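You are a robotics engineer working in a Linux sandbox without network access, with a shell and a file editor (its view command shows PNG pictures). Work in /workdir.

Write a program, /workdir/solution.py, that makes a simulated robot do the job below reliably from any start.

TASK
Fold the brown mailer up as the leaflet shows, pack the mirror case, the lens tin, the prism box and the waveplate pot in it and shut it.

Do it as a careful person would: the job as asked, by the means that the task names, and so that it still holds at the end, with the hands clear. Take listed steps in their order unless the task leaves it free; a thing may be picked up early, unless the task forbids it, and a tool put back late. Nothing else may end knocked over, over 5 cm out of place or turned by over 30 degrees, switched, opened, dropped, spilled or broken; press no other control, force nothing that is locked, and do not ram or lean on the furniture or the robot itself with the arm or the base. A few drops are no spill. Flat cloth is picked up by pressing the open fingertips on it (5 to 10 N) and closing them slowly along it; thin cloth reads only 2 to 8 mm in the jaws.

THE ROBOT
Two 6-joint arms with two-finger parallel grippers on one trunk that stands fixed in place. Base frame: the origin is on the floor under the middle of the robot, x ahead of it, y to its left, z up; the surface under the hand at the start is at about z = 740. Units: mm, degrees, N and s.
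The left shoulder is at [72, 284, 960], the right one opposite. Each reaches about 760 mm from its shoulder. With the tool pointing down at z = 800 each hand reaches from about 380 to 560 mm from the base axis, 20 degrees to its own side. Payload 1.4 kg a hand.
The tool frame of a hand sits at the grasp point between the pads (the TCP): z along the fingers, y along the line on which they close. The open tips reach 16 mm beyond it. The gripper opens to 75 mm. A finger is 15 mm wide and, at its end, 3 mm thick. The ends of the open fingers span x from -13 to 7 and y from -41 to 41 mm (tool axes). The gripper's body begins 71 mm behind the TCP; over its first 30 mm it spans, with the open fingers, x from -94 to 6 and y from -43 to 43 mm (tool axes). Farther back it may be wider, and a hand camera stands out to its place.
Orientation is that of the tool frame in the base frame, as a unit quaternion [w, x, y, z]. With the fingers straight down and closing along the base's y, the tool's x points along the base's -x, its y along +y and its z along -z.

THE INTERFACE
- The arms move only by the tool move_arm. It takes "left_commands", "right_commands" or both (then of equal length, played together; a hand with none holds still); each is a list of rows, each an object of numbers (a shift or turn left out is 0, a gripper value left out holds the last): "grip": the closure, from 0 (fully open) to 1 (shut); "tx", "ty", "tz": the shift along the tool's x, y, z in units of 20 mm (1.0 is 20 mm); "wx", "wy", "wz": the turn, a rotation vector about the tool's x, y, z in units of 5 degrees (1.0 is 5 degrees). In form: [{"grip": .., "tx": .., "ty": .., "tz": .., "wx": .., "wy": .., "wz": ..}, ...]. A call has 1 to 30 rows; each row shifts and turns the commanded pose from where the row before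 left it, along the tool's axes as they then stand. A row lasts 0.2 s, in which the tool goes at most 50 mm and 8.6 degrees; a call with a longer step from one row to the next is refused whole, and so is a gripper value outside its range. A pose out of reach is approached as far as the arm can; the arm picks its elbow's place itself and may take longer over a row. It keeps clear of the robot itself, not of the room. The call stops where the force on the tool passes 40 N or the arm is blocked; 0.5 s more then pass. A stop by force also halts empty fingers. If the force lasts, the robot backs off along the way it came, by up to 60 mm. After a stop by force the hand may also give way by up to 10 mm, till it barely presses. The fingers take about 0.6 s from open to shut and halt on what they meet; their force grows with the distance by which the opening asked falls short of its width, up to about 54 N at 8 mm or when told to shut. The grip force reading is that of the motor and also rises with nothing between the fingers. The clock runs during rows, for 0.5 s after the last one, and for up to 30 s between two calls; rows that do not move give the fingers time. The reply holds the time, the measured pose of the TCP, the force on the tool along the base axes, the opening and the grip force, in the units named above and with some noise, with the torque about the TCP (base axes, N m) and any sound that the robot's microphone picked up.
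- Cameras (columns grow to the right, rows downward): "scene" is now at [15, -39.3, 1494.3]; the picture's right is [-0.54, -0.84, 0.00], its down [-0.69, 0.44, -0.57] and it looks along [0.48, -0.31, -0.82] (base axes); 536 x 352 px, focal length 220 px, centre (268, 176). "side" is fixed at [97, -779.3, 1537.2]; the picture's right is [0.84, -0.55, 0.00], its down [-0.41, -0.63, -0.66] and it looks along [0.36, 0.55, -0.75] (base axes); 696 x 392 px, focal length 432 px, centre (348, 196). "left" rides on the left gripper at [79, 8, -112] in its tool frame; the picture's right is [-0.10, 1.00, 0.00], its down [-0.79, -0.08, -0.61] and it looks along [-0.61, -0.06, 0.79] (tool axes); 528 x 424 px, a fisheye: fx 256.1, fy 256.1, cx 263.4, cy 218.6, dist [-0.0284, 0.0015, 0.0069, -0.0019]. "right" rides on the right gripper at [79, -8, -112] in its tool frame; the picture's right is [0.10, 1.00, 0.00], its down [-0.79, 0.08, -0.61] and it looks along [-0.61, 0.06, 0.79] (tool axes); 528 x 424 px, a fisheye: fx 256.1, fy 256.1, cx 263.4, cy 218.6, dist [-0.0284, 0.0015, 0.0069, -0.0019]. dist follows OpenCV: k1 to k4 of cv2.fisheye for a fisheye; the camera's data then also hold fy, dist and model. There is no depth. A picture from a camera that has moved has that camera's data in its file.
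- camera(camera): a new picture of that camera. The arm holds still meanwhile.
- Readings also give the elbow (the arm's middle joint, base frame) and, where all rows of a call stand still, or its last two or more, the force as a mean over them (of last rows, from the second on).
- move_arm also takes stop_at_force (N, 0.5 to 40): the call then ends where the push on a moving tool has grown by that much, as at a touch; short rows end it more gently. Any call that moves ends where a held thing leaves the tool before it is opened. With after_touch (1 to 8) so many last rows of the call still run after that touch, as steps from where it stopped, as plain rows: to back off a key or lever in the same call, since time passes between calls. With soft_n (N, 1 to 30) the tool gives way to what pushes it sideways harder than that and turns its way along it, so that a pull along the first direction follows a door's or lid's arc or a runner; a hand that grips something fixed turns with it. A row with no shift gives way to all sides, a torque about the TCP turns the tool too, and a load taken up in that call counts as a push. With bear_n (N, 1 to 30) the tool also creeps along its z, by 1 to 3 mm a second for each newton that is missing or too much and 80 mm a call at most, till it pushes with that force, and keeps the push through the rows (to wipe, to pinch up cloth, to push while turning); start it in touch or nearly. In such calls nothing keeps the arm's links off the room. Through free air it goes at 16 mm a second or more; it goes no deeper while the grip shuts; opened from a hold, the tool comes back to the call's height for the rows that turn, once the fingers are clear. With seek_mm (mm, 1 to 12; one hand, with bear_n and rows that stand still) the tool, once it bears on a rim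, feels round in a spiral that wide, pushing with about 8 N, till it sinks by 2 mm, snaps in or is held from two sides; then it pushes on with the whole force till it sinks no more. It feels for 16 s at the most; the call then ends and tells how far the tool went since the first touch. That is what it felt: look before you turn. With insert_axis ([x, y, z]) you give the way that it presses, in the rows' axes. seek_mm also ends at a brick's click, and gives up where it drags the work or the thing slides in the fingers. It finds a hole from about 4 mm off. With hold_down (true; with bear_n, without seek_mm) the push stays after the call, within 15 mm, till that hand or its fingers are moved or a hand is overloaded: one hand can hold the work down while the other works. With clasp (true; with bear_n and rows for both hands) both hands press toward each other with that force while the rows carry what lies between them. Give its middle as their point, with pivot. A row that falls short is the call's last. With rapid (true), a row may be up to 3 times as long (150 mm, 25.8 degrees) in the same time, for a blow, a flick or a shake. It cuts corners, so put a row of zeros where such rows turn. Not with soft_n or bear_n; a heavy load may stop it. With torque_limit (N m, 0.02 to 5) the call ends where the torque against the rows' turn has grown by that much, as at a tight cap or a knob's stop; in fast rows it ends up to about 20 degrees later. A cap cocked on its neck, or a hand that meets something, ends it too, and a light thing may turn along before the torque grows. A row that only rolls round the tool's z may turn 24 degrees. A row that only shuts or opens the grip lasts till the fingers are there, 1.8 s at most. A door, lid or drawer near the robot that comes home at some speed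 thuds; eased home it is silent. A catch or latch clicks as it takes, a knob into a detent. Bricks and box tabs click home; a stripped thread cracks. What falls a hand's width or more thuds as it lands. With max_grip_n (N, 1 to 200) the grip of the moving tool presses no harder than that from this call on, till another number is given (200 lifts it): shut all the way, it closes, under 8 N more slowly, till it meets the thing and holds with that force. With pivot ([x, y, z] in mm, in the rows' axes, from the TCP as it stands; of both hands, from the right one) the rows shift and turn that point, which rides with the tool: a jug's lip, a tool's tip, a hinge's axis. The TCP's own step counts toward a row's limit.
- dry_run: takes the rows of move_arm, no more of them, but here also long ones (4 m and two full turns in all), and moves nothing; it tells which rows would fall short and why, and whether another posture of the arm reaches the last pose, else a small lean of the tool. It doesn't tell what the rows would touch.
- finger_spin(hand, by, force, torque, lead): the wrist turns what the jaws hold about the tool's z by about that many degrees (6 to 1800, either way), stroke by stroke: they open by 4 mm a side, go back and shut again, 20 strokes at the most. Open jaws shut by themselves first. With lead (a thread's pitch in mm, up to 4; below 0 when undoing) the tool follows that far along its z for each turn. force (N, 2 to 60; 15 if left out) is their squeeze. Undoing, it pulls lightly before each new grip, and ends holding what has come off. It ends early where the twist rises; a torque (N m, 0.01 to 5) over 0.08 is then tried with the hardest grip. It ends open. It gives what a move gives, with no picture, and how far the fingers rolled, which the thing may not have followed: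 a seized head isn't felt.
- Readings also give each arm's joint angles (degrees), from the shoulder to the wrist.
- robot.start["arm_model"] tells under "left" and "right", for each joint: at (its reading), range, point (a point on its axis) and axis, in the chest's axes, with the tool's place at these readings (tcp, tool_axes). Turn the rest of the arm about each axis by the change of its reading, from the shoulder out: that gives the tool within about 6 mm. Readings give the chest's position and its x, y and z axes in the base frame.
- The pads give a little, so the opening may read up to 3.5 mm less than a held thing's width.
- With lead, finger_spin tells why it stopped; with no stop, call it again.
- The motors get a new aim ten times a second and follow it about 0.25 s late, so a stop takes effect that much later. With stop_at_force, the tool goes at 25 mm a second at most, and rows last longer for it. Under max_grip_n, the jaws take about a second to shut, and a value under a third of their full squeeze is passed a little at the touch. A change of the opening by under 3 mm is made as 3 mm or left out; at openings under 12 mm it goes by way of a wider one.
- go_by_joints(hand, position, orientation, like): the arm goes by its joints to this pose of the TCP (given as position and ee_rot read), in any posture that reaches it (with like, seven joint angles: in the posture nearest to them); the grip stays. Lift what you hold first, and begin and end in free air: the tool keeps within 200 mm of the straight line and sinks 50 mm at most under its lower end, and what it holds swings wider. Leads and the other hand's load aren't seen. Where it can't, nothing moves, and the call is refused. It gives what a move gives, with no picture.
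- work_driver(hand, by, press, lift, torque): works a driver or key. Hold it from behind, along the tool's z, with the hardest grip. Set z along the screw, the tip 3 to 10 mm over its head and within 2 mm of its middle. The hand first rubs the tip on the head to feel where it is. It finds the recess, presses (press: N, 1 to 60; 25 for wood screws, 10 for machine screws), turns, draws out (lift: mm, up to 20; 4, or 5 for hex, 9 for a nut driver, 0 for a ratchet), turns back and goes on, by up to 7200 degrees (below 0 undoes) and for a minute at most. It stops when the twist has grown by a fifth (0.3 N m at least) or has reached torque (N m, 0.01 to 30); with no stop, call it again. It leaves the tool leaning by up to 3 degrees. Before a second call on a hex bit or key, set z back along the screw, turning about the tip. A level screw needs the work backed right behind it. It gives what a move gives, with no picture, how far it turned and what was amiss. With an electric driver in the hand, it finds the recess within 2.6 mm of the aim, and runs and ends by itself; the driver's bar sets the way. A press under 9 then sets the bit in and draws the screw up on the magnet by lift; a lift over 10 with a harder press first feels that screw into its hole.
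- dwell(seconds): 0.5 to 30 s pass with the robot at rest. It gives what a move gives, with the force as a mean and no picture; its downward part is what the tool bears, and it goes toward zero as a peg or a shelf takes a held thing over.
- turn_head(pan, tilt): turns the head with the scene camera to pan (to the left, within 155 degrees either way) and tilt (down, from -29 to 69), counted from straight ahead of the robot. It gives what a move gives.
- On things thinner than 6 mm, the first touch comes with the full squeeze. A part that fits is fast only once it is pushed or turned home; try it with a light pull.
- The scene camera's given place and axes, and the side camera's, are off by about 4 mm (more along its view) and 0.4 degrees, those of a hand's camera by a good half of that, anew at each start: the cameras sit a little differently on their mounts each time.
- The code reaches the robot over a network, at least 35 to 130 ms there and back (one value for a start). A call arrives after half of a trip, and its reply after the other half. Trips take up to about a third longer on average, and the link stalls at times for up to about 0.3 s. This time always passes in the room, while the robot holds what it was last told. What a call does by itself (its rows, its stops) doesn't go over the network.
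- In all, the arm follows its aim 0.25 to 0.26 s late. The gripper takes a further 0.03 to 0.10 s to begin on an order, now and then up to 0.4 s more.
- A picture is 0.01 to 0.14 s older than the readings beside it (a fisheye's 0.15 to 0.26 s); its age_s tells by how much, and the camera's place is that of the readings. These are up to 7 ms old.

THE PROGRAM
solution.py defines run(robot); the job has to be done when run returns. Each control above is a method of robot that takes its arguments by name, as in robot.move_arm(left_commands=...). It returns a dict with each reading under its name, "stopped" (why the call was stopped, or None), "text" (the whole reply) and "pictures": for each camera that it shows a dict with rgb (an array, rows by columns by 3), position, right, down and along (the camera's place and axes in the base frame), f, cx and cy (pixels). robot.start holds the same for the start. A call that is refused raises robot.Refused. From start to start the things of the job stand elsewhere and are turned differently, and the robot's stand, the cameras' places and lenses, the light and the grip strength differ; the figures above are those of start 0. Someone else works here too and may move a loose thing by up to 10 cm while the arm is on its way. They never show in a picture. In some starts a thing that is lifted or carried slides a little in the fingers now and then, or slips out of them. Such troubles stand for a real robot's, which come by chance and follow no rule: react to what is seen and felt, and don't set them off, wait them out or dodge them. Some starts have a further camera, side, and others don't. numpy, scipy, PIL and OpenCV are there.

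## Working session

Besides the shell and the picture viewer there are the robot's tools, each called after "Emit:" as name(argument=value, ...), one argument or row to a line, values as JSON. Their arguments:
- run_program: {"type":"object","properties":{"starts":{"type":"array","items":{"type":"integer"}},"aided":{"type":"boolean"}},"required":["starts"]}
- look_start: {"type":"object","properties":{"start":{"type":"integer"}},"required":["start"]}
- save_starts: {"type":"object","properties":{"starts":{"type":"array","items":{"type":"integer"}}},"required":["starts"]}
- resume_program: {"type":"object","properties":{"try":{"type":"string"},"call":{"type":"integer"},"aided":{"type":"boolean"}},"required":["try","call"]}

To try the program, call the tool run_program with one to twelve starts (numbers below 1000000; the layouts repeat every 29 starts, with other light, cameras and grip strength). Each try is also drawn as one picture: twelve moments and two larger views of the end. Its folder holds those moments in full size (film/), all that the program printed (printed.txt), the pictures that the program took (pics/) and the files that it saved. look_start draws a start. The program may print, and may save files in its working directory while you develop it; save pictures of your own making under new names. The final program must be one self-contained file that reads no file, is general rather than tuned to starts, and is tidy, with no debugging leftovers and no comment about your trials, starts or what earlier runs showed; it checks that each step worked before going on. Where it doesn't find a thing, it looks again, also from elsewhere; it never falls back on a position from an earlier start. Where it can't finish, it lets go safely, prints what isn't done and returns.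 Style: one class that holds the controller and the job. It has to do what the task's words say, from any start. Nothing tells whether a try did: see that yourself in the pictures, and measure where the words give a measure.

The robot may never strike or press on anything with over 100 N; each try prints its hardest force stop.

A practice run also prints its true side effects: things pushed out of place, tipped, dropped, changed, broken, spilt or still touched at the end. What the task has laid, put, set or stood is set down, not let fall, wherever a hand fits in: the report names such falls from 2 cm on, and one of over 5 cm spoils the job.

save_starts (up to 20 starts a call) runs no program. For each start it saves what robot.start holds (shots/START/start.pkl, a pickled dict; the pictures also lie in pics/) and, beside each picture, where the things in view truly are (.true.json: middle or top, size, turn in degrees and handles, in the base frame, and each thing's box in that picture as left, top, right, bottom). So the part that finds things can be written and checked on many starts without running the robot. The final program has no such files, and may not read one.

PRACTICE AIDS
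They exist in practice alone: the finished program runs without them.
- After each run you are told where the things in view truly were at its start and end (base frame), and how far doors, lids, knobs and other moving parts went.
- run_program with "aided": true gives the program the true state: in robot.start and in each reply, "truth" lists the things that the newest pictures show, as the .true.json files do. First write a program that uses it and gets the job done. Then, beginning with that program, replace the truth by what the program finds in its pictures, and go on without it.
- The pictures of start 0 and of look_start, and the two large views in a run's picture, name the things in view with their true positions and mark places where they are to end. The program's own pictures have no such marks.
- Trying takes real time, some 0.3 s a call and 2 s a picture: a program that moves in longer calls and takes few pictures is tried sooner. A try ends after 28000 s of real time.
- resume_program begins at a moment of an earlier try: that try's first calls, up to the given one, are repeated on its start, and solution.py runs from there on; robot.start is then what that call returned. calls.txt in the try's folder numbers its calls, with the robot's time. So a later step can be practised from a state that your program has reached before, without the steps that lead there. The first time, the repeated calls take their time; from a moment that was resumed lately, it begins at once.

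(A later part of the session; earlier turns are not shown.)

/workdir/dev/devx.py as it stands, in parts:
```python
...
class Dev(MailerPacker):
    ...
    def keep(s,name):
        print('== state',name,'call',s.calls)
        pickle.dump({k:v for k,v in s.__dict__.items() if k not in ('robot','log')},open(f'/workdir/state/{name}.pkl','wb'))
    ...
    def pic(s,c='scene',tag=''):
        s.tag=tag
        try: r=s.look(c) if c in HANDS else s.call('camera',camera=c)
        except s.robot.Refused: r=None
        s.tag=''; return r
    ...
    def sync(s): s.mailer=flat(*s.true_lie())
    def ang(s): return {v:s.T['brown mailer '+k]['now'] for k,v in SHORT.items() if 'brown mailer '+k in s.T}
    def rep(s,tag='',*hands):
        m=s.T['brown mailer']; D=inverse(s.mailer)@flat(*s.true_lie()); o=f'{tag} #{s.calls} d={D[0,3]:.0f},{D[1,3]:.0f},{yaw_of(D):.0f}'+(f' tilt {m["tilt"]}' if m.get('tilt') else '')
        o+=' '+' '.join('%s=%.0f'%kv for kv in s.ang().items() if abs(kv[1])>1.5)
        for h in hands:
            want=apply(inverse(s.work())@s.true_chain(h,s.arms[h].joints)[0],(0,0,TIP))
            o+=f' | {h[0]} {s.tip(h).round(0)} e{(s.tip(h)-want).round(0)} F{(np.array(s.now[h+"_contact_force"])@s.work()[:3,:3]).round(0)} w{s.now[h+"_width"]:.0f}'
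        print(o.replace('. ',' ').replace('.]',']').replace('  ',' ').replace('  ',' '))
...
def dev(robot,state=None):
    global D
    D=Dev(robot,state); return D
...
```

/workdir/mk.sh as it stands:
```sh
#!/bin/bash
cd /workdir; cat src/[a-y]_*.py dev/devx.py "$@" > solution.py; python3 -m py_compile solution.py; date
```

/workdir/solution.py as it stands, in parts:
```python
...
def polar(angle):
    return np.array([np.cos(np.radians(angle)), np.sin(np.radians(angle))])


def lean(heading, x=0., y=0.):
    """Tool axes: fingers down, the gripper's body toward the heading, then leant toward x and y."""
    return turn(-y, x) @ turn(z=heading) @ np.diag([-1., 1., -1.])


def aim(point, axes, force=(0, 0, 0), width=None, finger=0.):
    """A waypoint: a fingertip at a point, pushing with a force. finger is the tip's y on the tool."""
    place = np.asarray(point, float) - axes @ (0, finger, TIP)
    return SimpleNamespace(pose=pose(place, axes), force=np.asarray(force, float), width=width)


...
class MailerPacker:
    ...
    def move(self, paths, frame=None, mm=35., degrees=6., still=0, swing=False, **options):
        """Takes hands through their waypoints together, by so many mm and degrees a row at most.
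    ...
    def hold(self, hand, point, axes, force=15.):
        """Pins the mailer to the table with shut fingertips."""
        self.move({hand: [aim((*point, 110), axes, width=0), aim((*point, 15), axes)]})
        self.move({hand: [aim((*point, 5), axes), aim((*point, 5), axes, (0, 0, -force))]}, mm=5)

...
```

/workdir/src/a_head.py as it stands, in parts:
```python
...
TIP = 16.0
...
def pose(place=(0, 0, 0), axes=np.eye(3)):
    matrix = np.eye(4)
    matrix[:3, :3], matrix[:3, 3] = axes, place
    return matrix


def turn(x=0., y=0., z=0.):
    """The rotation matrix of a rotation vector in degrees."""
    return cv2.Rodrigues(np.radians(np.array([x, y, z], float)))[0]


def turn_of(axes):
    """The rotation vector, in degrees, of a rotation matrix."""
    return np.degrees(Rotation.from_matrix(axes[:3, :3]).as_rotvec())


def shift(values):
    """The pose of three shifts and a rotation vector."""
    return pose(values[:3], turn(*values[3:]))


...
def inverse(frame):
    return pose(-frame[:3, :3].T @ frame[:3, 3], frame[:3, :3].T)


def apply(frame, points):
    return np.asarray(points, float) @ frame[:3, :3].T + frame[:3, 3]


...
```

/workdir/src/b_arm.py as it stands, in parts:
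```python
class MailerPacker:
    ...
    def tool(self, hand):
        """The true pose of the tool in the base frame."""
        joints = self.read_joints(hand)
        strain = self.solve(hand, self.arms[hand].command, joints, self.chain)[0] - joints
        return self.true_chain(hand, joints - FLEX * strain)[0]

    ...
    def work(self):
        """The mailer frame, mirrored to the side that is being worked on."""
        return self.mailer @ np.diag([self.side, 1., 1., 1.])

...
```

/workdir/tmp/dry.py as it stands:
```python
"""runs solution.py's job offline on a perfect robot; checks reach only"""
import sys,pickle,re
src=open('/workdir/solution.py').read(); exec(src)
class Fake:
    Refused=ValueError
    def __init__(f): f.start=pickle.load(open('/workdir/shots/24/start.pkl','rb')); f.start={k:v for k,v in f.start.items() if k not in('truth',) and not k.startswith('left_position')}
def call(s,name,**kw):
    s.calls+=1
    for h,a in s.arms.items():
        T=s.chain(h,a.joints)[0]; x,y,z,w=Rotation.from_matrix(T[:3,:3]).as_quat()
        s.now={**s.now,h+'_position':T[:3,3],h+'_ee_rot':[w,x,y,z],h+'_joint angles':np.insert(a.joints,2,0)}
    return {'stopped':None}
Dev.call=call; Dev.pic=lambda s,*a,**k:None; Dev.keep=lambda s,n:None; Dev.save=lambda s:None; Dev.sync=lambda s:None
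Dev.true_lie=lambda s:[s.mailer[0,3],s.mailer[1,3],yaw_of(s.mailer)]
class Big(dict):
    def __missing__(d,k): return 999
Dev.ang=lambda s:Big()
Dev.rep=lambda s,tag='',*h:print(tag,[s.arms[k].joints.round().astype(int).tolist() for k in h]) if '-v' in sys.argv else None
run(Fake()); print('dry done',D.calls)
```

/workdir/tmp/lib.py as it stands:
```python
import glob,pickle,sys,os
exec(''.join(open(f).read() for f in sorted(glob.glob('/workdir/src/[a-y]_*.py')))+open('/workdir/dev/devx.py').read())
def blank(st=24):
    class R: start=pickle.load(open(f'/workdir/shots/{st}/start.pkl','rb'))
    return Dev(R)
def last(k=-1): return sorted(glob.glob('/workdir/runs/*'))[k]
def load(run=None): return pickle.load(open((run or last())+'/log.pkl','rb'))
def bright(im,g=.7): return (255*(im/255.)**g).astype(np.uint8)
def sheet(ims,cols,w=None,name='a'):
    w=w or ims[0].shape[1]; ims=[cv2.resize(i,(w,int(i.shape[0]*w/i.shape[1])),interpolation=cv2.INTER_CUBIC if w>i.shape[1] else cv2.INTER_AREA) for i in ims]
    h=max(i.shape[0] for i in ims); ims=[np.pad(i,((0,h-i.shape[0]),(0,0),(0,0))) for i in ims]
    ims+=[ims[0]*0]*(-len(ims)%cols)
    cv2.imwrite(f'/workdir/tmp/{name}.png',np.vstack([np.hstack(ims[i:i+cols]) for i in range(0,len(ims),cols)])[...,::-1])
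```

```bash
cd /workdir
cat >> dev/devx.py <<'E'
def xz(x0,z0,a,r,y=0,off=0): p=r*polar(a)+off*polar(a+90); return np.r_[x0+p[0],y,z0+p[1]]
def fxz(a,rad,tan): p=rad*polar(a)+tan*polar(a+90); return np.r_[p[0],0,p[1]]
E
cat > dev/e22.py <<'E'
def job(robot):
    s=dev(robot,'z24'); s.sync(); s.side=1; h,o='right','left'; S='R'
    s.move({o:[aim((-200,-10,180),lean(0,-10,0)),aim((-85,-5,130),lean(0,-20,0))]},swing=True)
    s.hold(o,(-62,-5),lean(0,-20,0),17); s.rep('hold',o)
    w=30; N=4; A=lambda p,l,f=(0,0,0):aim(p,lean(90,l,-15),f,w,-w/2)
    s.move({h:[A((250,0,80),15)]},swing=True); s.move({h:[A((250,0,15),15)]})
    s.move({h:[A((246,0,2),15),A((246,0,2),15,(0,0,-3)),A((239,0,2),15,(-2,0,-2.5)),A((239,0,2),15,(-N,0,-1))]},mm=4,still=1); s.rep('edge',h)
    for a,r,l,n,t in ((4,131,14,4,1),(10,131,12,4,1.3),(20,131,10,3.5,1.3),(35,130,8,3,1.3),(50,128,8,1.5,1.3),(70,120,8,0,1.3),(90,115,5,0,1.5),(96,112,3,0,2)):
        s.move({h:[A(xz(108.2,1.5,a,r,0,-1.5*(a>40)),l,fxz(a,-n,t))]},mm=8); s.rep('lift %d'%a,h)
        if s.ang()[S+'O']<a-15: return
    s.pic('side'); s.call('dwell',seconds=5)
    s.move({h:[A(xz(108.2,1.5,a,r,0,-1.5),l,fxz(a,0,t)) for a,r,l,t in ((75,118,10,.7),(55,122,20,0),(50,150,20,0))]},mm=20); s.rep('off',h); s.keep('a24')
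    B=lambda p,l,w,f=(0,0,0):aim(p,lean(90,l,-20),f,w,w/2)
    s.move({h:[B((225,-5,130),25,50),B((215,-5,85),25,50)]})
    for a,l in ((55,25),(75,20),(92,15)):
        s.move({h:[B(xz(108.2,1.5,a,113,-5,-4),l,50,fxz(a,0,1.3))]},mm=12); s.rep('O %d'%a,h)
    for b,off in ((105,4),(125,4),(150,3),(178,2)):
        s.move({h:[B(xz(108.2,64.5,b,50,-5,-off),15,54,fxz(b,0,3))]},mm=10); s.rep('T %d'%b,h)
    s.pic('side'); s.keep('a24b')
    for b,l in ((200,15),(225,10),(245,5),(258,0)):
        p=xz(101.4,64.5,b,44,-5,-1.5); s.move({h:[B(p,l,(110.5-p[0])/polar(l)[0],fxz(b,0,2)*(0,0,1))]},mm=6,still=1); s.rep('I %d'%b,h)
    s.move({h:[aim((104.8,-5,20),lean(90,0,-20),width=0)]},still=4,max_grip_n=20); s.rep('pinch',h); s.pic('side')
    for f in (5,10,15):
        s.move({h:[aim((104.8,-5,20),lean(90,0,-20),(0,0,-f))]},still=1); s.rep('press %d'%f,h)
    s.move({h:[aim((104.8,-5,20),lean(90,0,-20))]}); s.move({h:[aim((104.8,-5,20),lean(90,0,-20),width=25)]},still=3); s.rep('open',h)
    s.move({h:[aim((104.8,-35,110),lean(90,0,-20),width=25)]}); s.rep('up',h); s.pic('side'); s.pic(h); s.keep('a24c')
E
./mk.sh dev/e22.py; python3 tmp/dry.py -v | tail -32 | tr '\n' ' '
```

```text
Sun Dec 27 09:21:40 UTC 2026
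hold [[34, 38, 106, 24, 73, -53]] edge [[6, 27, 129, 5, 76, 9]] lift 4 [[6, 25, 128, 7, 77, 9]] lift 10 [[8, 23, 127, 10, 79, 10]] lift 20 [[10, 20, 125, 15, 82, 12]] lift 35 [[14, 16, 121, 23, 85, 16]] lift 50 [[17, 15, 117, 28, 86, 19]] lift 70 [[24, 16, 112, 32, 88, 25]] lift 90 [[31, 21, 104, 36, 92, 32]] lift 96 [[33, 23, 101, 37, 95, 34]] off [[9, 11, 119, 28, 72, 13]] O 55 [[5, 12, 131, 10, 66, 11]] O 75 [[14, 10, 128, 15, 75, 18]] O 92 [[22, 11, 123, 19, 83, 25]] T 105 [[23, 12, 122, 18, 83, 26]] T 125 [[26, 14, 121, 17, 84, 28]] T 150 [[28, 17, 121, 14, 85, 30]] T 178 [[29, 21, 122, 9, 86, 31]] I 200 [[29, 23, 124, 5, 86, 31]] I 225 [[31, 26, 122, 6, 91, 32]] I 245 [[32, 27, 120, 9, 95, 32]] I 258 [[34, 29, 118, 13, 100, 33]] pinch [[33, 29, 118, 12, 100, 33]] press 5 [[33, 29, 118, 12, 100, 33]] press 10 [[33, 29, 118, 12, 100, 33]] press 15 [[33, 29, 118, 12, 100, 33]] open [[33, 29, 118, 12, 100, 33]] up [[36, 13, 117, 30, 101, 36]] dry done 200 
```

Emit:
resume_program(
  try="runs/033_start24",
  call=165,
  aided=true,
)

```text
start 24: the program ran to its end; ended at 397 s after 10 calls; force stops 0; side effects: wj mailer is still touched; picture: runs/034_start24/film.png
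truly, at the start (base frame, mm): brown mailer middle [378.0, -29.0, 741.0], turned -79.0 degrees; mirror case middle [577.0, 299.0, 749.0], turned -42.0 degrees; brown mailer inside top [382.0, -28.0, 743.0], turned -79.0 degrees; lens tin middle [486.0, 336.0, 749.0], turned 67.0 degrees; prism box middle [292.0, -280.0, 749.0], turned 128.0 degrees; waveplate pot middle [483.0, -475.0, 749.0], turned -160.0 degrees; brown mailer left outer wall middle [351.0, 108.0, 741.0], turned to 0.0 degrees (shut 90.0, open 0.0); brown mailer left wall top middle [345.0, 143.0, 741.0], turned to 0.0 degrees (shut 90.0, open 0.0); brown mailer right front ear middle [308.0, -180.0, 741.0], turned to -0.0 degrees (shut 90.0, open 0.0); brown mailer left front ear middle [257.0, 85.0, 741.0], turned to -0.0 degrees (shut 90.0, open 0.0); brown mailer left inner wall middle [338.0, 176.0, 741.0], turned to 0.0 degrees (shut 90.0, open 0.0); brown mailer front wall middle [282.0, -48.0, 741.0], turned to 0.0 degrees (shut 90.0, open 0.0); brown mailer right outer wall middle [404.0, -167.0, 741.0], turned to 0.0 degrees (shut 90.0, open 0.0); brown mailer right wall top middle [411.0, -201.0, 741.0], turned to 0.0 degrees (shut 90.0, open 0.0); brown mailer left back ear middle [447.0, 122.0, 741.0], turned to 0.0 degrees (shut 90.0, open 0.0); brown mailer right inner wall middle [417.0, -235.0, 741.0], turned to 0.0 degrees (shut 90.0, open 0.0)
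truly, at the end (base frame, mm): brown mailer middle [391.0, 1.0, 741.0], turned -90.0 degrees; mirror case middle [577.0, 299.0, 749.0], turned -42.0 degrees; brown mailer inside top [395.0, 1.0, 743.0], turned -90.0 degrees; lens tin middle [486.0, 336.0, 749.0], turned 67.0 degrees; prism box middle [292.0, -280.0, 749.0], turned 128.0 degrees; waveplate pot middle [483.0, -475.0, 749.0], turned -160.0 degrees; brown mailer left front ear middle [348.0, 106.0, 777.0], turned to 91.2 degrees (shut 90.0, open 0.0); brown mailer left back ear middle [440.0, 108.0, 780.0], turned to 87.5 degrees (shut 90.0, open 0.0); brown mailer left outer wall middle [391.0, 141.0, 742.0], turned to 0.3 degrees (shut 90.0, open 0.0); brown mailer right wall top middle [391.0, -173.0, 742.0], turned to -0.6 degrees (shut 90.0, open 0.0); brown mailer right inner wall middle [391.0, -208.0, 742.0], turned to -0.6 degrees (shut 90.0, open 0.0); brown mailer front wall middle [319.0, 1.0, 772.0], turned to 79.0 degrees (shut 90.0, open 0.0); brown mailer right outer wall middle [391.0, -139.0, 742.0], turned to 0.6 degrees (shut 90.0, open 0.0); brown mailer right front ear middle [348.0, -102.0, 777.0], turned to 92.5 degrees (shut 90.0, open 0.0); brown mailer left wall top middle [391.0, 176.0, 742.0], turned to -0.2 degrees (shut 90.0, open 0.0); brown mailer right back ear middle [440.0, -104.0, 780.0], turned to 88.7 degrees (shut 90.0, open 0.0)
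truly, parts that move: brown mailer left outer wall turns from 90 (shut) to 0 (open) degrees: 0 at the start, 0 to 0.4 on the way, 0.3 at the end; brown mailer left wall top turns from 90 (shut) to 0 (open) degrees: 0 at the start, -0.2 to 0 on the way, -0.2 at the end; brown mailer right front ear turns from 90 (shut) to 0 (open) degrees: -0 at the start, -14.4 to 155.2 on the way, 92.5 at the end; brown mailer left front ear turns from 90 (shut) to 0 (open) degrees: -0 at the start, -14.4 to 153 on the way, 91.2 at the end; brown mailer left inner wall turns from 90 (shut) to 0 (open) degrees: 0 at the start, -0.3 to 0 on the way, -0.3 at the end; brown mailer front wall turns from 90 (shut) to 0 (open) degrees: 0 at the start, 0 to 92.9 on the way, 79 at the end; brown mailer right outer wall turns from 90 (shut) to 0 (open) degrees: 0 at the start, 0 to 8.7 on the way, 0.6 at the end; brown mailer right wall top turns from 90 (shut) to 0 (open) degrees: 0 at the start, -0.6 to 10.1 on the way, -0.6 at the end
hold #168 d=0,0,0 FW=79 BW=69 LFE=91 RFE=92 LBE=88 RBE=89 | l [-62 -3 8] e[0 2 3] F[-0 0 20] w0
edge #171 d=0,0,0 FW=79 BW=69 LFE=91 RFE=92 LBE=88 RBE=89 | r [229 -0 8] e[5 1 2] F[ 5 -0 2] w30
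lift 4 #172 d=0,0,0 FW=79 BW=69 LFE=91 RFE=92 LBE=88 RBE=89 RO=2 | r [229 -1 14] e[ 5 -0 -1] F[ 5 -0 -1] w30
lift 10 #173 d=0,0,0 FW=79 BW=69 LFE=91 RFE=92 LBE=88 RBE=89 RO=4 RT=5 RI=5 | r [227 -1 27] e[ 5 -1 0] F[ 5 -0 -1] w30
lift 20 #174 d=0,0,0 FW=79 BW=69 LFE=91 RFE=92 LBE=88 RBE=89 RO=9 RT=10 RI=10 | r [220 -1 49] e[ 3 -1 -0] F[ 4 -1 0] w30
lift 35 #175 d=0,0,0 FW=79 BW=69 LFE=91 RFE=92 LBE=88 RBE=89 | r [182 1 80] e[-18 1 2] F[ 0 -0 -1] w30
```

```bash
cd /workdir
cat > dev/e22.py <<'E'
def job(robot):
    s=dev(robot,'z24'); s.sync(); s.side=1; h,o='right','left'; S='R'
    G=lambda z,w=0,f=0,y=-67.5:aim((-68,y,z),lean(0,-10,0),(0,0,-f),w)
    s.move({o:[G(130,40,0,-75)]},swing=True); s.move({o:[G(35,40,0,-72)]}); s.move({o:[G(35)]},still=3); s.rep('pinch',o)
    B=lambda p,l,w=0,f=(0,0,0),ly=-20:aim(p,lean(90,l,ly),f,w,w/2)
    s.move({h:[B((275,-5,60),50,ly=-5)]},swing=True)
    s.move({o:[G(57)],h:[B((265,-5,6),50,ly=-5)]},still=1); s.rep('lifted',o); s.pic('side')
    s.move({h:[B((230,-5,6),50,ly=-5)]},mm=12); s.rep('under',h)
    s.move({o:[G(35),G(35,0,14)],h:[B(xz(108.2,1.5,12,120,-5,-4),50,0,fxz(12,0,.8),-5)]},mm=8); s.rep('down',o,h)
    for a,r,l,ly in ((25,118,50,-5),(45,116,42,-10),(70,114,30,-15),(92,113,15,-20)):
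        s.move({h:[B(xz(108.2,1.5,a,r,-5,-4),l,0,fxz(a,0,1.3),ly)]},mm=12); s.rep('O %d'%a,h)
        if s.ang()[S+'O']<a-25: return
    s.pic('side'); s.keep('a24')
    for b,off,w in ((105,4,30),(125,4,54),(150,3,54),(178,2,54)):
        s.move({h:[B(xz(108.2,64.5,b,50,-5,-off),15,w,fxz(b,0,3))]},mm=10); s.rep('T %d'%b,h)
    s.pic('side'); s.keep('a24b')
    for b,l in ((200,15),(225,10),(245,5),(258,0)):
        p=xz(101.4,64.5,b,44,-5,-1.5); s.move({h:[B(p,l,(110.5-p[0])/polar(l)[0],fxz(b,0,2)*(0,0,1))]},mm=6,still=1); s.rep('I %d'%b,h)
    s.move({h:[aim((104.8,-5,20),lean(90,0,-20),width=0)]},still=4,max_grip_n=20); s.rep('pinch',h); s.pic('side')
    for f in (5,10,15):
        s.move({h:[aim((104.8,-5,20),lean(90,0,-20),(0,0,-f))]},still=1); s.rep('press %d'%f,h)
    s.move({h:[aim((104.8,-5,20),lean(90,0,-20))]}); s.move({h:[aim((104.8,-5,20),lean(90,0,-20),width=25)]},still=3); s.rep('open',h)
    s.move({h:[aim((104.8,-35,110),lean(90,0,-20),width=25)]}); s.rep('up',h); s.pic('side'); s.pic(h); s.keep('a24c')
E
./mk.sh dev/e22.py; python3 tmp/dry.py
```

```text
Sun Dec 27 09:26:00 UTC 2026
dry done 191
```

Emit:
resume_program(
  try="runs/033_start24",
  call=165,
  aided=true,
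)

```text
start 24: the program ran to its end; ended at 421 s after 31 calls; force stops 0; side effects: wj mailer front is still touched; picture: runs/035_start24/film.png
truly, at the start (base frame, mm): brown mailer middle [378.0, -29.0, 741.0], turned -79.0 degrees; mirror case middle [577.0, 299.0, 749.0], turned -42.0 degrees; brown mailer inside top [382.0, -28.0, 743.0], turned -79.0 degrees; lens tin middle [486.0, 336.0, 749.0], turned 67.0 degrees; prism box middle [292.0, -280.0, 749.0], turned 128.0 degrees; waveplate pot middle [483.0, -475.0, 749.0], turned -160.0 degrees; brown mailer left outer wall middle [351.0, 108.0, 741.0], turned to 0.0 degrees (shut 90.0, open 0.0); brown mailer left wall top middle [345.0, 143.0, 741.0], turned to 0.0 degrees (shut 90.0, open 0.0); brown mailer right front ear middle [308.0, -180.0, 741.0], turned to -0.0 degrees (shut 90.0, open 0.0); brown mailer left front ear middle [257.0, 85.0, 741.0], turned to -0.0 degrees (shut 90.0, open 0.0); brown mailer left inner wall middle [338.0, 176.0, 741.0], turned to 0.0 degrees (shut 90.0, open 0.0); brown mailer front wall middle [282.0, -48.0, 741.0], turned to 0.0 degrees (shut 90.0, open 0.0); brown mailer right outer wall middle [404.0, -167.0, 741.0], turned to 0.0 degrees (shut 90.0, open 0.0); brown mailer right wall top middle [411.0, -201.0, 741.0], turned to 0.0 degrees (shut 90.0, open 0.0); brown mailer left back ear middle [447.0, 122.0, 741.0], turned to 0.0 degrees (shut 90.0, open 0.0); brown mailer right inner wall middle [417.0, -235.0, 741.0], turned to 0.0 degrees (shut 90.0, open 0.0)
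truly, at the end (base frame, mm): brown mailer middle [382.0, 8.0, 742.0], turned -91.0 degrees; mirror case middle [577.0, 299.0, 749.0], turned -42.0 degrees; brown mailer inside top [386.0, 8.0, 743.0], turned -91.0 degrees; lens tin middle [486.0, 336.0, 749.0], turned 67.0 degrees; prism box middle [292.0, -280.0, 749.0], turned 128.0 degrees; waveplate pot middle [483.0, -475.0, 749.0], turned -160.0 degrees; brown mailer left front ear middle [348.0, 113.0, 771.0], turned to 91.1 degrees (shut 90.0, open 0.0); brown mailer right inner wall middle [380.0, -122.0, 821.0], turned to 63.7 degrees (shut 90.0, open 0.0); brown mailer front wall middle [316.0, 9.0, 773.0], turned to 91.7 degrees (shut 90.0, open 0.0); brown mailer right wall top middle [379.0, -141.0, 794.0], turned to 15.9 degrees (shut 90.0, open 0.0); brown mailer right front ear middle [344.0, -95.0, 771.0], turned to 92.6 degrees (shut 90.0, open 0.0); brown mailer right outer wall middle [380.0, -120.0, 766.0], turned to 51.3 degrees (shut 90.0, open 0.0); brown mailer left outer wall middle [384.0, 148.0, 742.0], turned to 0.3 degrees (shut 90.0, open 0.0); brown mailer right back ear middle [425.0, -98.0, 778.0], turned to 88.3 degrees (shut 90.0, open 0.0); brown mailer left back ear middle [428.0, 114.0, 778.0], turned to 87.3 degrees (shut 90.0, open 0.0); brown mailer right lid wing middle [479.0, -114.0, 867.0], turned to 0.2 degrees (shut 90.0, open 0.0)
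truly, parts that move: brown mailer left outer wall turns from 90 (shut) to 0 (open) degrees: 0 at the start, 0 to 0.4 on the way, 0.3 at the end; brown mailer left wall top turns from 90 (shut) to 0 (open) degrees: 0 at the start, -0.2 to 0 on the way, -0.1 at the end; brown mailer right front ear turns from 90 (shut) to 0 (open) degrees: -0 at the start, -0 to 107.3 on the way, 92.6 at the end; brown mailer left front ear turns from 90 (shut) to 0 (open) degrees: -0 at the start, -0 to 91.2 on the way, 91.1 at the end; brown mailer left inner wall turns from 90 (shut) to 0 (open) degrees: 0 at the start, -0.3 to 0 on the way, -0.2 at the end; brown mailer front wall turns from 90 (shut) to 0 (open) degrees: 0 at the start, 0 to 91.7 on the way, 91.7 at the end; brown mailer right outer wall turns from 90 (shut) to 0 (open) degrees: 0 at the start, 0 to 90.9 on the way, 51.3 at the end; brown mailer right wall top turns from 90 (shut) to 0 (open) degrees: 0 at the start, 0 to 35.9 on the way, 15.9 at the end
69 LFE=91 RFE=92 LBE=87 RBE=88 RO=8 RT=5 RI=5 | l [-76 -73 36] e[-8 -6 1] F[-2 -1 16] w2 | r [231 -2 22] e[ 5 3 -1] F[ 2 1 -1] w0
O 25 #174 d=-9,-7,1 FW=92 BW=69 LFE=91 RFE=92 LBE=87 RBE=88 RO=15 RT=10 RI=9 | r [221 -2 47] e[ 4 3 -1] F[ 3 1 -0] w0
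O 45 #175 d=-9,-7,1 FW=92 BW=69 LFE=91 RFE=92 LBE=87 RBE=88 RO=36 RT=10 RI=9 | r [191 0 84] e[-2 5 3] F[ 1 2 -1] w0
O 70 #176 d=-9,-7,1 FW=92 BW=69 LFE=91 RFE=92 LBE=87 RBE=88 RO=62 RT=7 RI=7 | r [148 -3 110] e[-3 2 2] F[ 1 -2 -0] w0
O 92 #177 d=-9,-7,1 FW=92 BW=69 LFE=91 RFE=92 LBE=87 RBE=88 RO=84 RT=7 RI=6 | r [104 -5 118] e[-4 0 3] F[ 2 -1 1] w0
== state a24 call 178
T 105 #179 d=-9,-7,1 FW=92 BW=69 LFE=91 RFE=92 LBE=87 RBE=92 RO=90 RT=9 RI=8 | r [104 -4 114] e[-10 0 4] F[1 1 1] w30
T 125 #180 d=-9,-7,1 FW=92 BW=69 LFE=91 RFE=92 LBE=87 RBE=93 RO=90 RT=21 RI=14 | r [100 -3 106] e[-9 1 5] F[ 2 -2 3] w54
T 150 #181 d=-9,-7,1 FW=92 BW=69 LFE=91 RFE=92 LBE=87 RBE=96 RO=90 RT=36 RI=25 | r [84 -3 90] e[-8 1 5] F[1 0 3] w54
T 178 #182 d=-9,-7,1 FW=92 BW=69 LFE=91 RFE=92 LBE=87 RBE=93 RO=90 RT=21 RI=71 | r [79 -2 68] e[-5 1 6] F[ 2 -1 6] w55
== state a24b call 183
I 200 #184 d=-9,-7,1 FW=92 BW=69 LFE=91 RFE=107 LBE=87 RBE=93 RO=91 RT=15 RI=82 | r [80 -3 64] e[-5 1 19] F[ 4 -3 12] w55
I 225 #185 d=-10,-7,1 FW=92 BW=69 LFE=91 RFE=107 LBE=87 RBE=92 RO=91 RT=8 RI=94 | r [76 -3 62] e[-14 1 32] F[ 6 -7 23] w45
I 245 #186 d=-10,-7,1 FW=92 BW=69 LFE=91 RFE=93 LBE=87 RBE=90 RO=90 RT=4 RI=102 | r [77 -3 61] e[-19 1 37] F[ 8 -7 22] w41
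I 258 #187 d=-10,-7,1 FW=92 BW=69 LFE=91 RFE=93 LBE=87 RBE=90 RO=90 RT=5 RI=103 | r [77 -4 62] e[-23 1 40] F[ 8 -6 21] w40
pinch #188 d=-10,-7,1 FW=92 BW=69 LFE=91 RFE=93 LBE=87 RBE=90 RO=90 RT=8 RI=102 | r [80 -3 62] e[-25 2 42] F[ 2 -6 20] w39
press 5 #190 d=-10,-7,1 FW=92 BW=69 LFE=91 RFE=93 LBE=87 RBE=90 RO=90 RT=10 RI=103 | r [80 -2 61] e[-25 3 41] F[ 1 -6 23] w39
press 10 #191 d=-10,-7,1 FW=92 BW=69 LFE=91 RFE=93 LBE=87 RBE=90 RO=90 RT=11 RI=104 | r [80 -1 60] e[-25 4 40] F[ 2 -4 27] w38
press 15 #192 d=-10,-7,1 FW=92 BW=69 LFE=91 RFE=93 LBE=87 RBE=90 RO=90 RT=12 RI=106 | r [81 -3 54] e[-24 2 34] F[ 1 -5 28] w37
open #194 d=-10,-7,1 FW=92 BW=69 LFE=91 RFE=93 LBE=87 RBE=90 RO=90 RT=16 RI=109 | r [85 -2 57] e[-20 3 37] F[ 1 -6 16] w32
   >> 195 stopped in row 3 (right hand): the held thing left the tool; the commanded pose is now the measured one
ABORT stopped [532, 574, 318, 496] s.move({h:[aim((104.8,-35,110),lean(90,0,-20),width=25)]}); s.rep('up',h); s.pic('side'); s.pic(h); s.keep('a24c')
```

```bash
cd /workdir && head -5 runs/035_start24/printed.txt | cut -c1-200; python3 - <<'E'
exec(open('/workdir/tmp/lib.py').read())
fs=sorted(glob.glob('runs/035_start24/pics/*side.png')); print(fs)
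ims=[cv2.imread(f)[...,::-1][60:290,240:560] for f in fs]
sheet([bright(i,.55) for i in ims],3,520)
E
```

```text
pinch #168 d=1,-6,-1 tilt 1 FW=90 BW=69 LFE=91 RFE=92 LBE=87 RBE=89 | l [-70 -71 37] e[-2 -3 2] F[-1 -2 0] w2
lifted #170 d=1,-6,0 tilt 10 FW=81 BW=69 LFE=91 RFE=92 LBE=87 RBE=89 | l [-71 -71 58] e[-3 -3 1] F[ 0 -0 -1] w2
under #172 d=-9,-6,0 tilt 9 FW=82 BW=69 LFE=91 RFE=92 LBE=87 RBE=88 RO=2 | r [235 -2 4] e[ 5 3 -2] F[ 2 2 -1] w0
down #173 d=-9,-7,1 FW=92 BW=69 LFE=91 RFE=92 LBE=87 RBE=88 RO=8 RT=5 RI=5 | l [-76 -73 36] e[-8 -6 1] F[-2 -1 16] w2 | r [231 -2 22] e[ 5 3 -1] F[ 2 1 -1] w0
O 25 #174 d=-9,-7,1 FW=92 BW=69 LFE=91 RFE=92 LBE=87 RBE=88 RO=15 RT=10 RI=9 | r [221 -2 47] e[ 4 3 -1] F[ 3 1 -0] w0
['runs/035_start24/pics/217_side.png', 'runs/035_start24/pics/225_side.png', 'runs/035_start24/pics/230_side.png', 'runs/035_start24/pics/236_side.png', 'runs/035_start24/pics/244_side.png']
```

View /workdir/tmp/a.png

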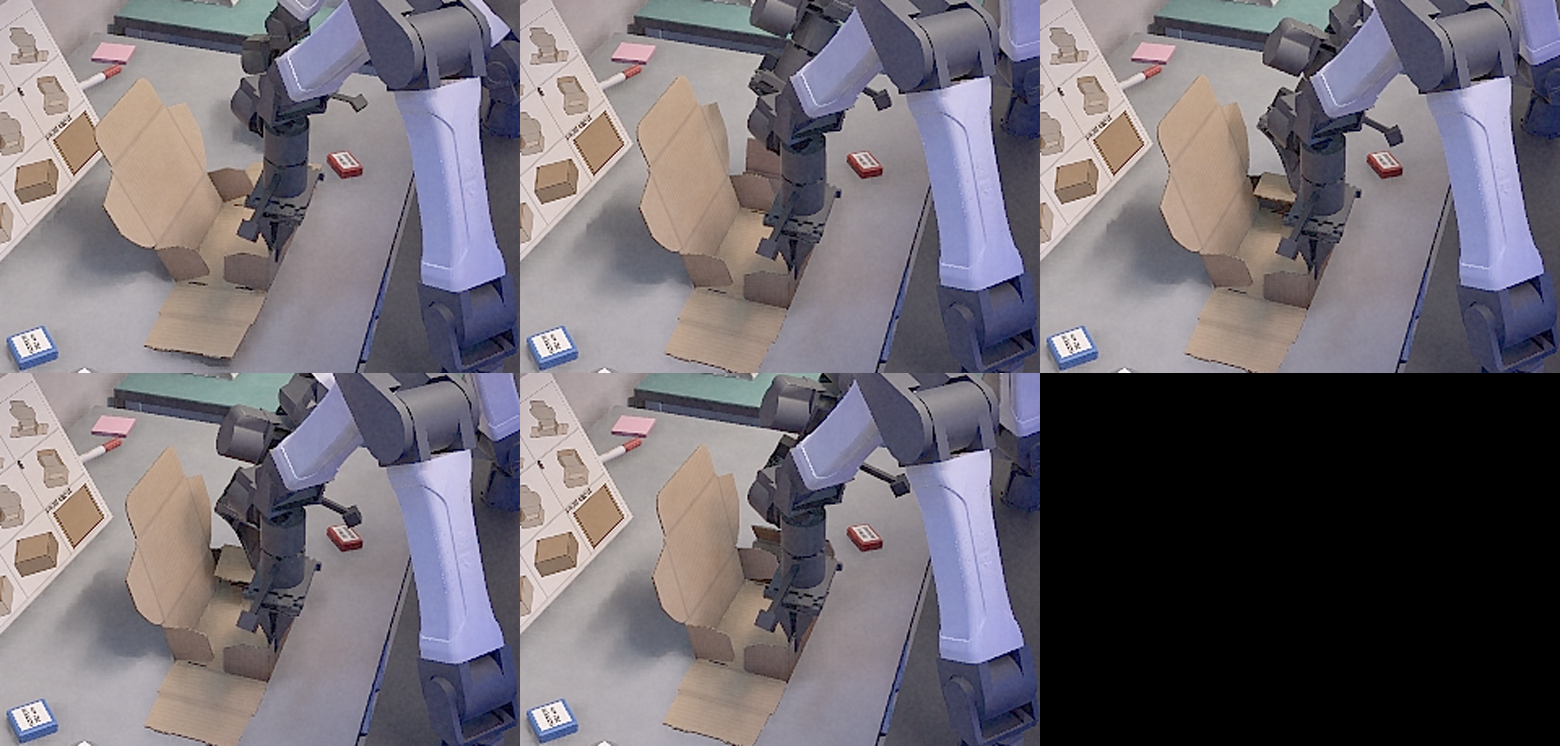

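```bash
cd /workdir
cat >> dev/devx.py <<'E'
def follow(s,o,G):
    """mailer frame from the pinching hand"""
    T=inverse(s.work())@s.tool(o); d=apply(T,(0,0,TIP))-apply(G.pose,(0,0,TIP)); R=T[:3,:3]@np.diag([1.,s.side,1.])@G.pose[:3,:3].T
    p=apply(G.pose,(0,0,TIP))*(1,1,0); Rz=turn(z=turn_of(R)[2]); return pose(p+d*(1,1,0)-Rz@p,Rz)
E
cat > dev/e22.py <<'E'
def job(robot):
    s=dev(robot,'z24'); s.sync(); s.side=1; h,o='right','left'; S='R'; M=s.work()
    G=lambda z,w=0,f=(0,0,0),y=-69.5:aim((-68,y,z),lean(0,-10,-5),f,w)
    s.move({o:[G(130,40,y=-78)]},swing=True); s.move({o:[G(35,40)]}); s.move({o:[G(35)]},still=3); s.move({o:[G(35,0,(0,0,-12))]}); s.rep('pinch',o)
    s.move({h:[aim((230,60,140),lean(60,40,-10),width=0)]},swing=True)
    s.move({h:[aim(p,lean(60,40,-10),f) for p,f in (((190,135,115),(0,0,0)),((125,135,115),(0,0,0)),((125,55,125),(0,-2,0)))]},mm=15); s.call('dwell',seconds=5); s.pic(); s.rep('nudge',h)
    s.move({h:[aim(p,lean(60,40,-10)) for p in ((125,130,115),(190,130,115),(230,40,140))]},mm=20); s.pic(); s.rep('nudged',h)
    B=lambda p,l,w=0,f=(0,0,0),ly=-20:aim(p,lean(90,l,ly),f,w,w/2)
    s.move({h:[B((275,-15,60),52,ly=-5)]},swing=True)
    s.move({o:[G(65,y=-65)],h:[B((265,-15,6),52,ly=-5)]},still=1); s.rep('lifted',o)
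    s.move({h:[B((231,-15,6),52,ly=-5)]},mm=12); s.rep('under',h)
    s.move({o:[G(35),G(35,0,(1,0,-18))],h:[B(xz(108.2,1.5,12,120,-15,-4),52,0,fxz(12,0,.8),-5)]},mm=8); s.rep('down',o,h)
    s.move({h:[B(xz(108.2,1.5,a,r,-10,-4),l,0,fxz(a,0,1.3),ly) for a,r,l,ly in ((25,118,50,-5),(45,116,42,-10),(70,105,30,-15))]},mm=12); s.rep('O',h)
    print(follow(s,o,G(35))[:2].round(2)); s.sync(); s.keep('a24')
    s.move({h:[B(xz(108.2,1.5,90,92,-10,-4),20,0,fxz(90,0,2))]},mm=12); s.rep('O',h)
    for b,off,w,f in ((100,4,0,5),(120,4,20,6),(145,3.5,30,6),(165,3,34,6),(182,2,34,6)):
        s.move({h:[B(xz(108.2,64.5,b,27,-10,-off),20,w,fxz(b,0,f))]},mm=6); s.rep('T %d'%b,h)
    s.pic('side'); s.keep('a24b')
    for b,l,r,f in ((200,15,26,5),(225,10,34,4),(245,5,42,3),(258,0,44,2)):
        p=xz(101.4,64.5,b,r,-10,-1.5); s.move({h:[B(p,l,(110.5-p[0])/polar(l)[0],fxz(b,0,f)*(0,0,1))]},mm=6,still=1); s.rep('I %d'%b,h)
        if s.now[h+'_contact_force'][2]>14: s.pic(); s.rep('stuck'); return
    P=lambda f=0,w=0:aim((104.8,-10,20),lean(90,0,-20),(0,0,-f),w)
    s.move({h:[P()]},still=4,max_grip_n=20); s.rep('pinch',h); s.pic('side')
    for f in (5,10,15):
        s.move({h:[P(f)]},still=1); s.rep('press %d'%f,h)
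    s.move({h:[P()]}); s.move({h:[P(0,25)]},still=3); s.rep('open',h)
    s.move({h:[aim((104.8,-35,110),lean(90,0,-20),width=25)]}); s.rep('up',h); s.pic('side'); s.pic(h); s.keep('a24c')
E
./mk.sh dev/e22.py; python3 tmp/dry.py
```

```text
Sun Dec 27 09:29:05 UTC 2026
[[ 1.  -0.   0.   2.4]
 [ 0.   1.   0.   4.1]]
dry done 195
```

Emit:
resume_program(
  try="runs/033_start24",
  call=165,
  aided=true,
)

```text
start 24: the program ran to its end; ended at 424 s after 25 calls; force stops 0; side effects: wj mailer front is still touched; wj mailer right side is still touched; wj mailer right inner is still touched; picture: runs/036_start24/film.png
truly, at the start (base frame, mm): brown mailer middle [378.0, -29.0, 741.0], turned -79.0 degrees; mirror case middle [577.0, 299.0, 749.0], turned -42.0 degrees; brown mailer inside top [382.0, -28.0, 743.0], turned -79.0 degrees; lens tin middle [486.0, 336.0, 749.0], turned 67.0 degrees; prism box middle [292.0, -280.0, 749.0], turned 128.0 degrees; waveplate pot middle [483.0, -475.0, 749.0], turned -160.0 degrees; brown mailer left outer wall middle [351.0, 108.0, 741.0], turned to 0.0 degrees (shut 90.0, open 0.0); brown mailer left wall top middle [345.0, 143.0, 741.0], turned to 0.0 degrees (shut 90.0, open 0.0); brown mailer right front ear middle [308.0, -180.0, 741.0], turned to -0.0 degrees (shut 90.0, open 0.0); brown mailer left front ear middle [257.0, 85.0, 741.0], turned to -0.0 degrees (shut 90.0, open 0.0); brown mailer left inner wall middle [338.0, 176.0, 741.0], turned to 0.0 degrees (shut 90.0, open 0.0); brown mailer front wall middle [282.0, -48.0, 741.0], turned to 0.0 degrees (shut 90.0, open 0.0); brown mailer right outer wall middle [404.0, -167.0, 741.0], turned to 0.0 degrees (shut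 90.0, open 0.0); brown mailer right wall top middle [411.0, -201.0, 741.0], turned to 0.0 degrees (shut 90.0, open 0.0); brown mailer left back ear middle [447.0, 122.0, 741.0], turned to 0.0 degrees (shut 90.0, open 0.0); brown mailer right inner wall middle [417.0, -235.0, 741.0], turned to 0.0 degrees (shut 90.0, open 0.0)
truly, at the end (base frame, mm): brown mailer middle [388.0, 10.0, 741.0], turned -89.0 degrees; mirror case middle [577.0, 299.0, 749.0], turned -42.0 degrees; brown mailer inside top [392.0, 10.0, 743.0], turned -89.0 degrees; lens tin middle [486.0, 336.0, 749.0], turned 67.0 degrees; prism box middle [292.0, -280.0, 749.0], turned 128.0 degrees; waveplate pot middle [483.0, -475.0, 749.0], turned -160.0 degrees; brown mailer right wall top middle [390.0, -95.0, 808.0], turned to 26.6 degrees (shut 90.0, open 0.0); brown mailer right inner wall middle [389.0, -64.0, 798.0], turned to 85.4 degrees (shut 90.0, open 0.0); brown mailer right outer wall middle [390.0, -97.0, 773.0], turned to 91.6 degrees (shut 90.0, open 0.0); brown mailer right front ear middle [348.0, -83.0, 774.0], turned to 113.3 degrees (shut 90.0, open 0.0); brown mailer left front ear middle [347.0, 114.0, 774.0], turned to 91.1 degrees (shut 90.0, open 0.0); brown mailer right back ear middle [436.0, -91.0, 779.0], turned to 94.7 degrees (shut 90.0, open 0.0); brown mailer front wall middle [319.0, 9.0, 773.0], turned to 85.4 degrees (shut 90.0, open 0.0); brown mailer left outer wall middle [386.0, 150.0, 742.0], turned to 0.6 degrees (shut 90.0, open 0.0); brown mailer left back ear middle [432.0, 117.0, 779.0], turned to 87.4 degrees (shut 90.0, open 0.0); brown mailer right lid wing middle [490.0, -109.0, 867.0], turned to 1.4 degrees (shut 90.0, open 0.0)
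truly, parts that move: brown mailer left outer wall turns from 90 (shut) to 0 (open) degrees: 0 at the start, 0 to 1.3 on the way, 0.6 at the end; brown mailer left wall top turns from 90 (shut) to 0 (open) degrees: 0 at the start, -0.2 to 0 on the way, -0.2 at the end; brown mailer right front ear turns from 90 (shut) to 0 (open) degrees: -0 at the start, -0 to 116.3 on the way, 113.3 at the end; brown mailer left front ear turns from 90 (shut) to 0 (open) degrees: -0 at the start, -0 to 91.2 on the way, 91.1 at the end; brown mailer left inner wall turns from 90 (shut) to 0 (open) degrees: 0 at the start, -0.3 to 0 on the way, -0.3 at the end; brown mailer front wall turns from 90 (shut) to 0 (open) degrees: 0 at the start, 0 to 89.5 on the way, 85.4 at the end; brown mailer right outer wall turns from 90 (shut) to 0 (open) degrees: 0 at the start, 0 to 91.8 on the way, 91.6 at the end; brown mailer right wall top turns from 90 (shut) to 0 (open) degrees: 0 at the start, 0 to 48.5 on the way, 26.6 at the end
pinch #169 d=0,0,0 FW=85 BW=69 LFE=91 RFE=92 LBE=87 RBE=89 | l [-65 -68 39] e[3 1 4] F[ 3 -1 15] w2
nudge #173 d=0,0,0 tilt 5 FW=90 BW=69 LID=5 LFE=91 RFE=92 LBE=87 RBE=89 RW=8 | r [123 53 126] e[-2 -2 1] F[1 3 1] w0
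nudged #175 d=0,0,0 FW=85 BW=79 LID=5 LFE=91 RFE=92 LBE=87 RBE=89 | r [229 40 141] e[-1 -0 1] F[-0 2 -1] w0
lifted #177 d=-2,-2,0 tilt 11 FW=75 BW=74 LID=5 LFE=91 RFE=92 LBE=87 RBE=89 | l [-69 -70 64] e[-1 -5 -1] F[ 0 -1 -2] w2
under #178 d=-8,-2,0 tilt 10 FW=76 BW=74 LID=5 LFE=91 RFE=92 LBE=87 RBE=89 RO=3 | r [233 -13 5] e[ 2 2 -1] F[ 2 1 -1] w0
down #179 d=-9,-3,1 FW=86 BW=74 LID=5 LFE=91 RFE=92 LBE=87 RBE=89 RO=9 RT=6 RI=5 | l [-72 -73 39] e[-4 -3 4] F[-4 0 22] w2 | r [228 -14 23] e[2 2 1] F[ 3 2 -1] w0
O #180 d=-9,-3,1 FW=86 BW=74 LID=5 LFE=91 RFE=92 LBE=87 RBE=89 RO=62 RT=7 RI=7 | r [145 -7 102] e[-3 3 3] F[2 1 0] w0
[[ 1.  -0.   0.  -3.9]
 [ 0.   1.   0.  -3. ]]
== state a24 call 180
O #181 d=0,0,0 FW=86 BW=74 LID=5 LFE=91 RFE=92 LBE=87 RBE=91 RO=90 RT=6 RI=5 | r [107 -7 98] e[-6 3 4] F[ 3 -3 2] w0
T 100 #182 d=0,0,0 FW=86 BW=74 LID=5 LFE=91 RFE=102 LBE=87 RBE=93 RO=91 RT=13 RI=10 | r [100 -7 96] e[-7 3 4] F[ 4 -1 1] w0
T 120 #183 d=0,0,0 FW=86 BW=74 LID=5 LFE=91 RFE=110 LBE=87 RBE=95 RO=91 RT=28 RI=13 | r [99 -6 91] e[-8 3 4] F[3 2 3] w20
T 145 #184 d=0,0,0 FW=86 BW=74 LID=5 LFE=91 RFE=110 LBE=87 RBE=99 RO=91 RT=48 RI=14 | r [92 -6 82] e[-10 3 4] F[3 1 5] w30
T 165 #185 d=0,0,0 FW=86 BW=74 LID=5 LFE=91 RFE=108 LBE=87 RBE=98 RO=91 RT=44 RI=38 | r [92 -5 74] e[-7 4 5] F[1 1 6] w34
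T 182 #186 d=0,0,0 FW=86 BW=74 LID=5 LFE=91 RFE=105 LBE=87 RBE=96 RO=91 RT=35 RI=62 | r [93 -5 67] e[-4 4 7] F[2 0 8] w34
== state a24b call 187
I 200 #188 d=0,0,0 FW=86 BW=74 LID=5 LFE=91 RFE=116 LBE=87 RBE=96 RO=92 RT=30 RI=76 | r [92 -6 65] e[-1 3 12] F[ 4 -1 11] w34
I 225 #189 d=0,0,0 FW=85 BW=74 LID=5 LFE=91 RFE=114 LBE=87 RBE=95 RO=92 RT=27 RI=85 | r [90 -5 62] e[-3 4 23] F[ 5 -3 14] w34
stuck #190 d=0,0,0 FW=85 BW=74 LID=5 LFE=91 RFE=113 LBE=87 RBE=95 RO=92 RT=27 RI=85
```

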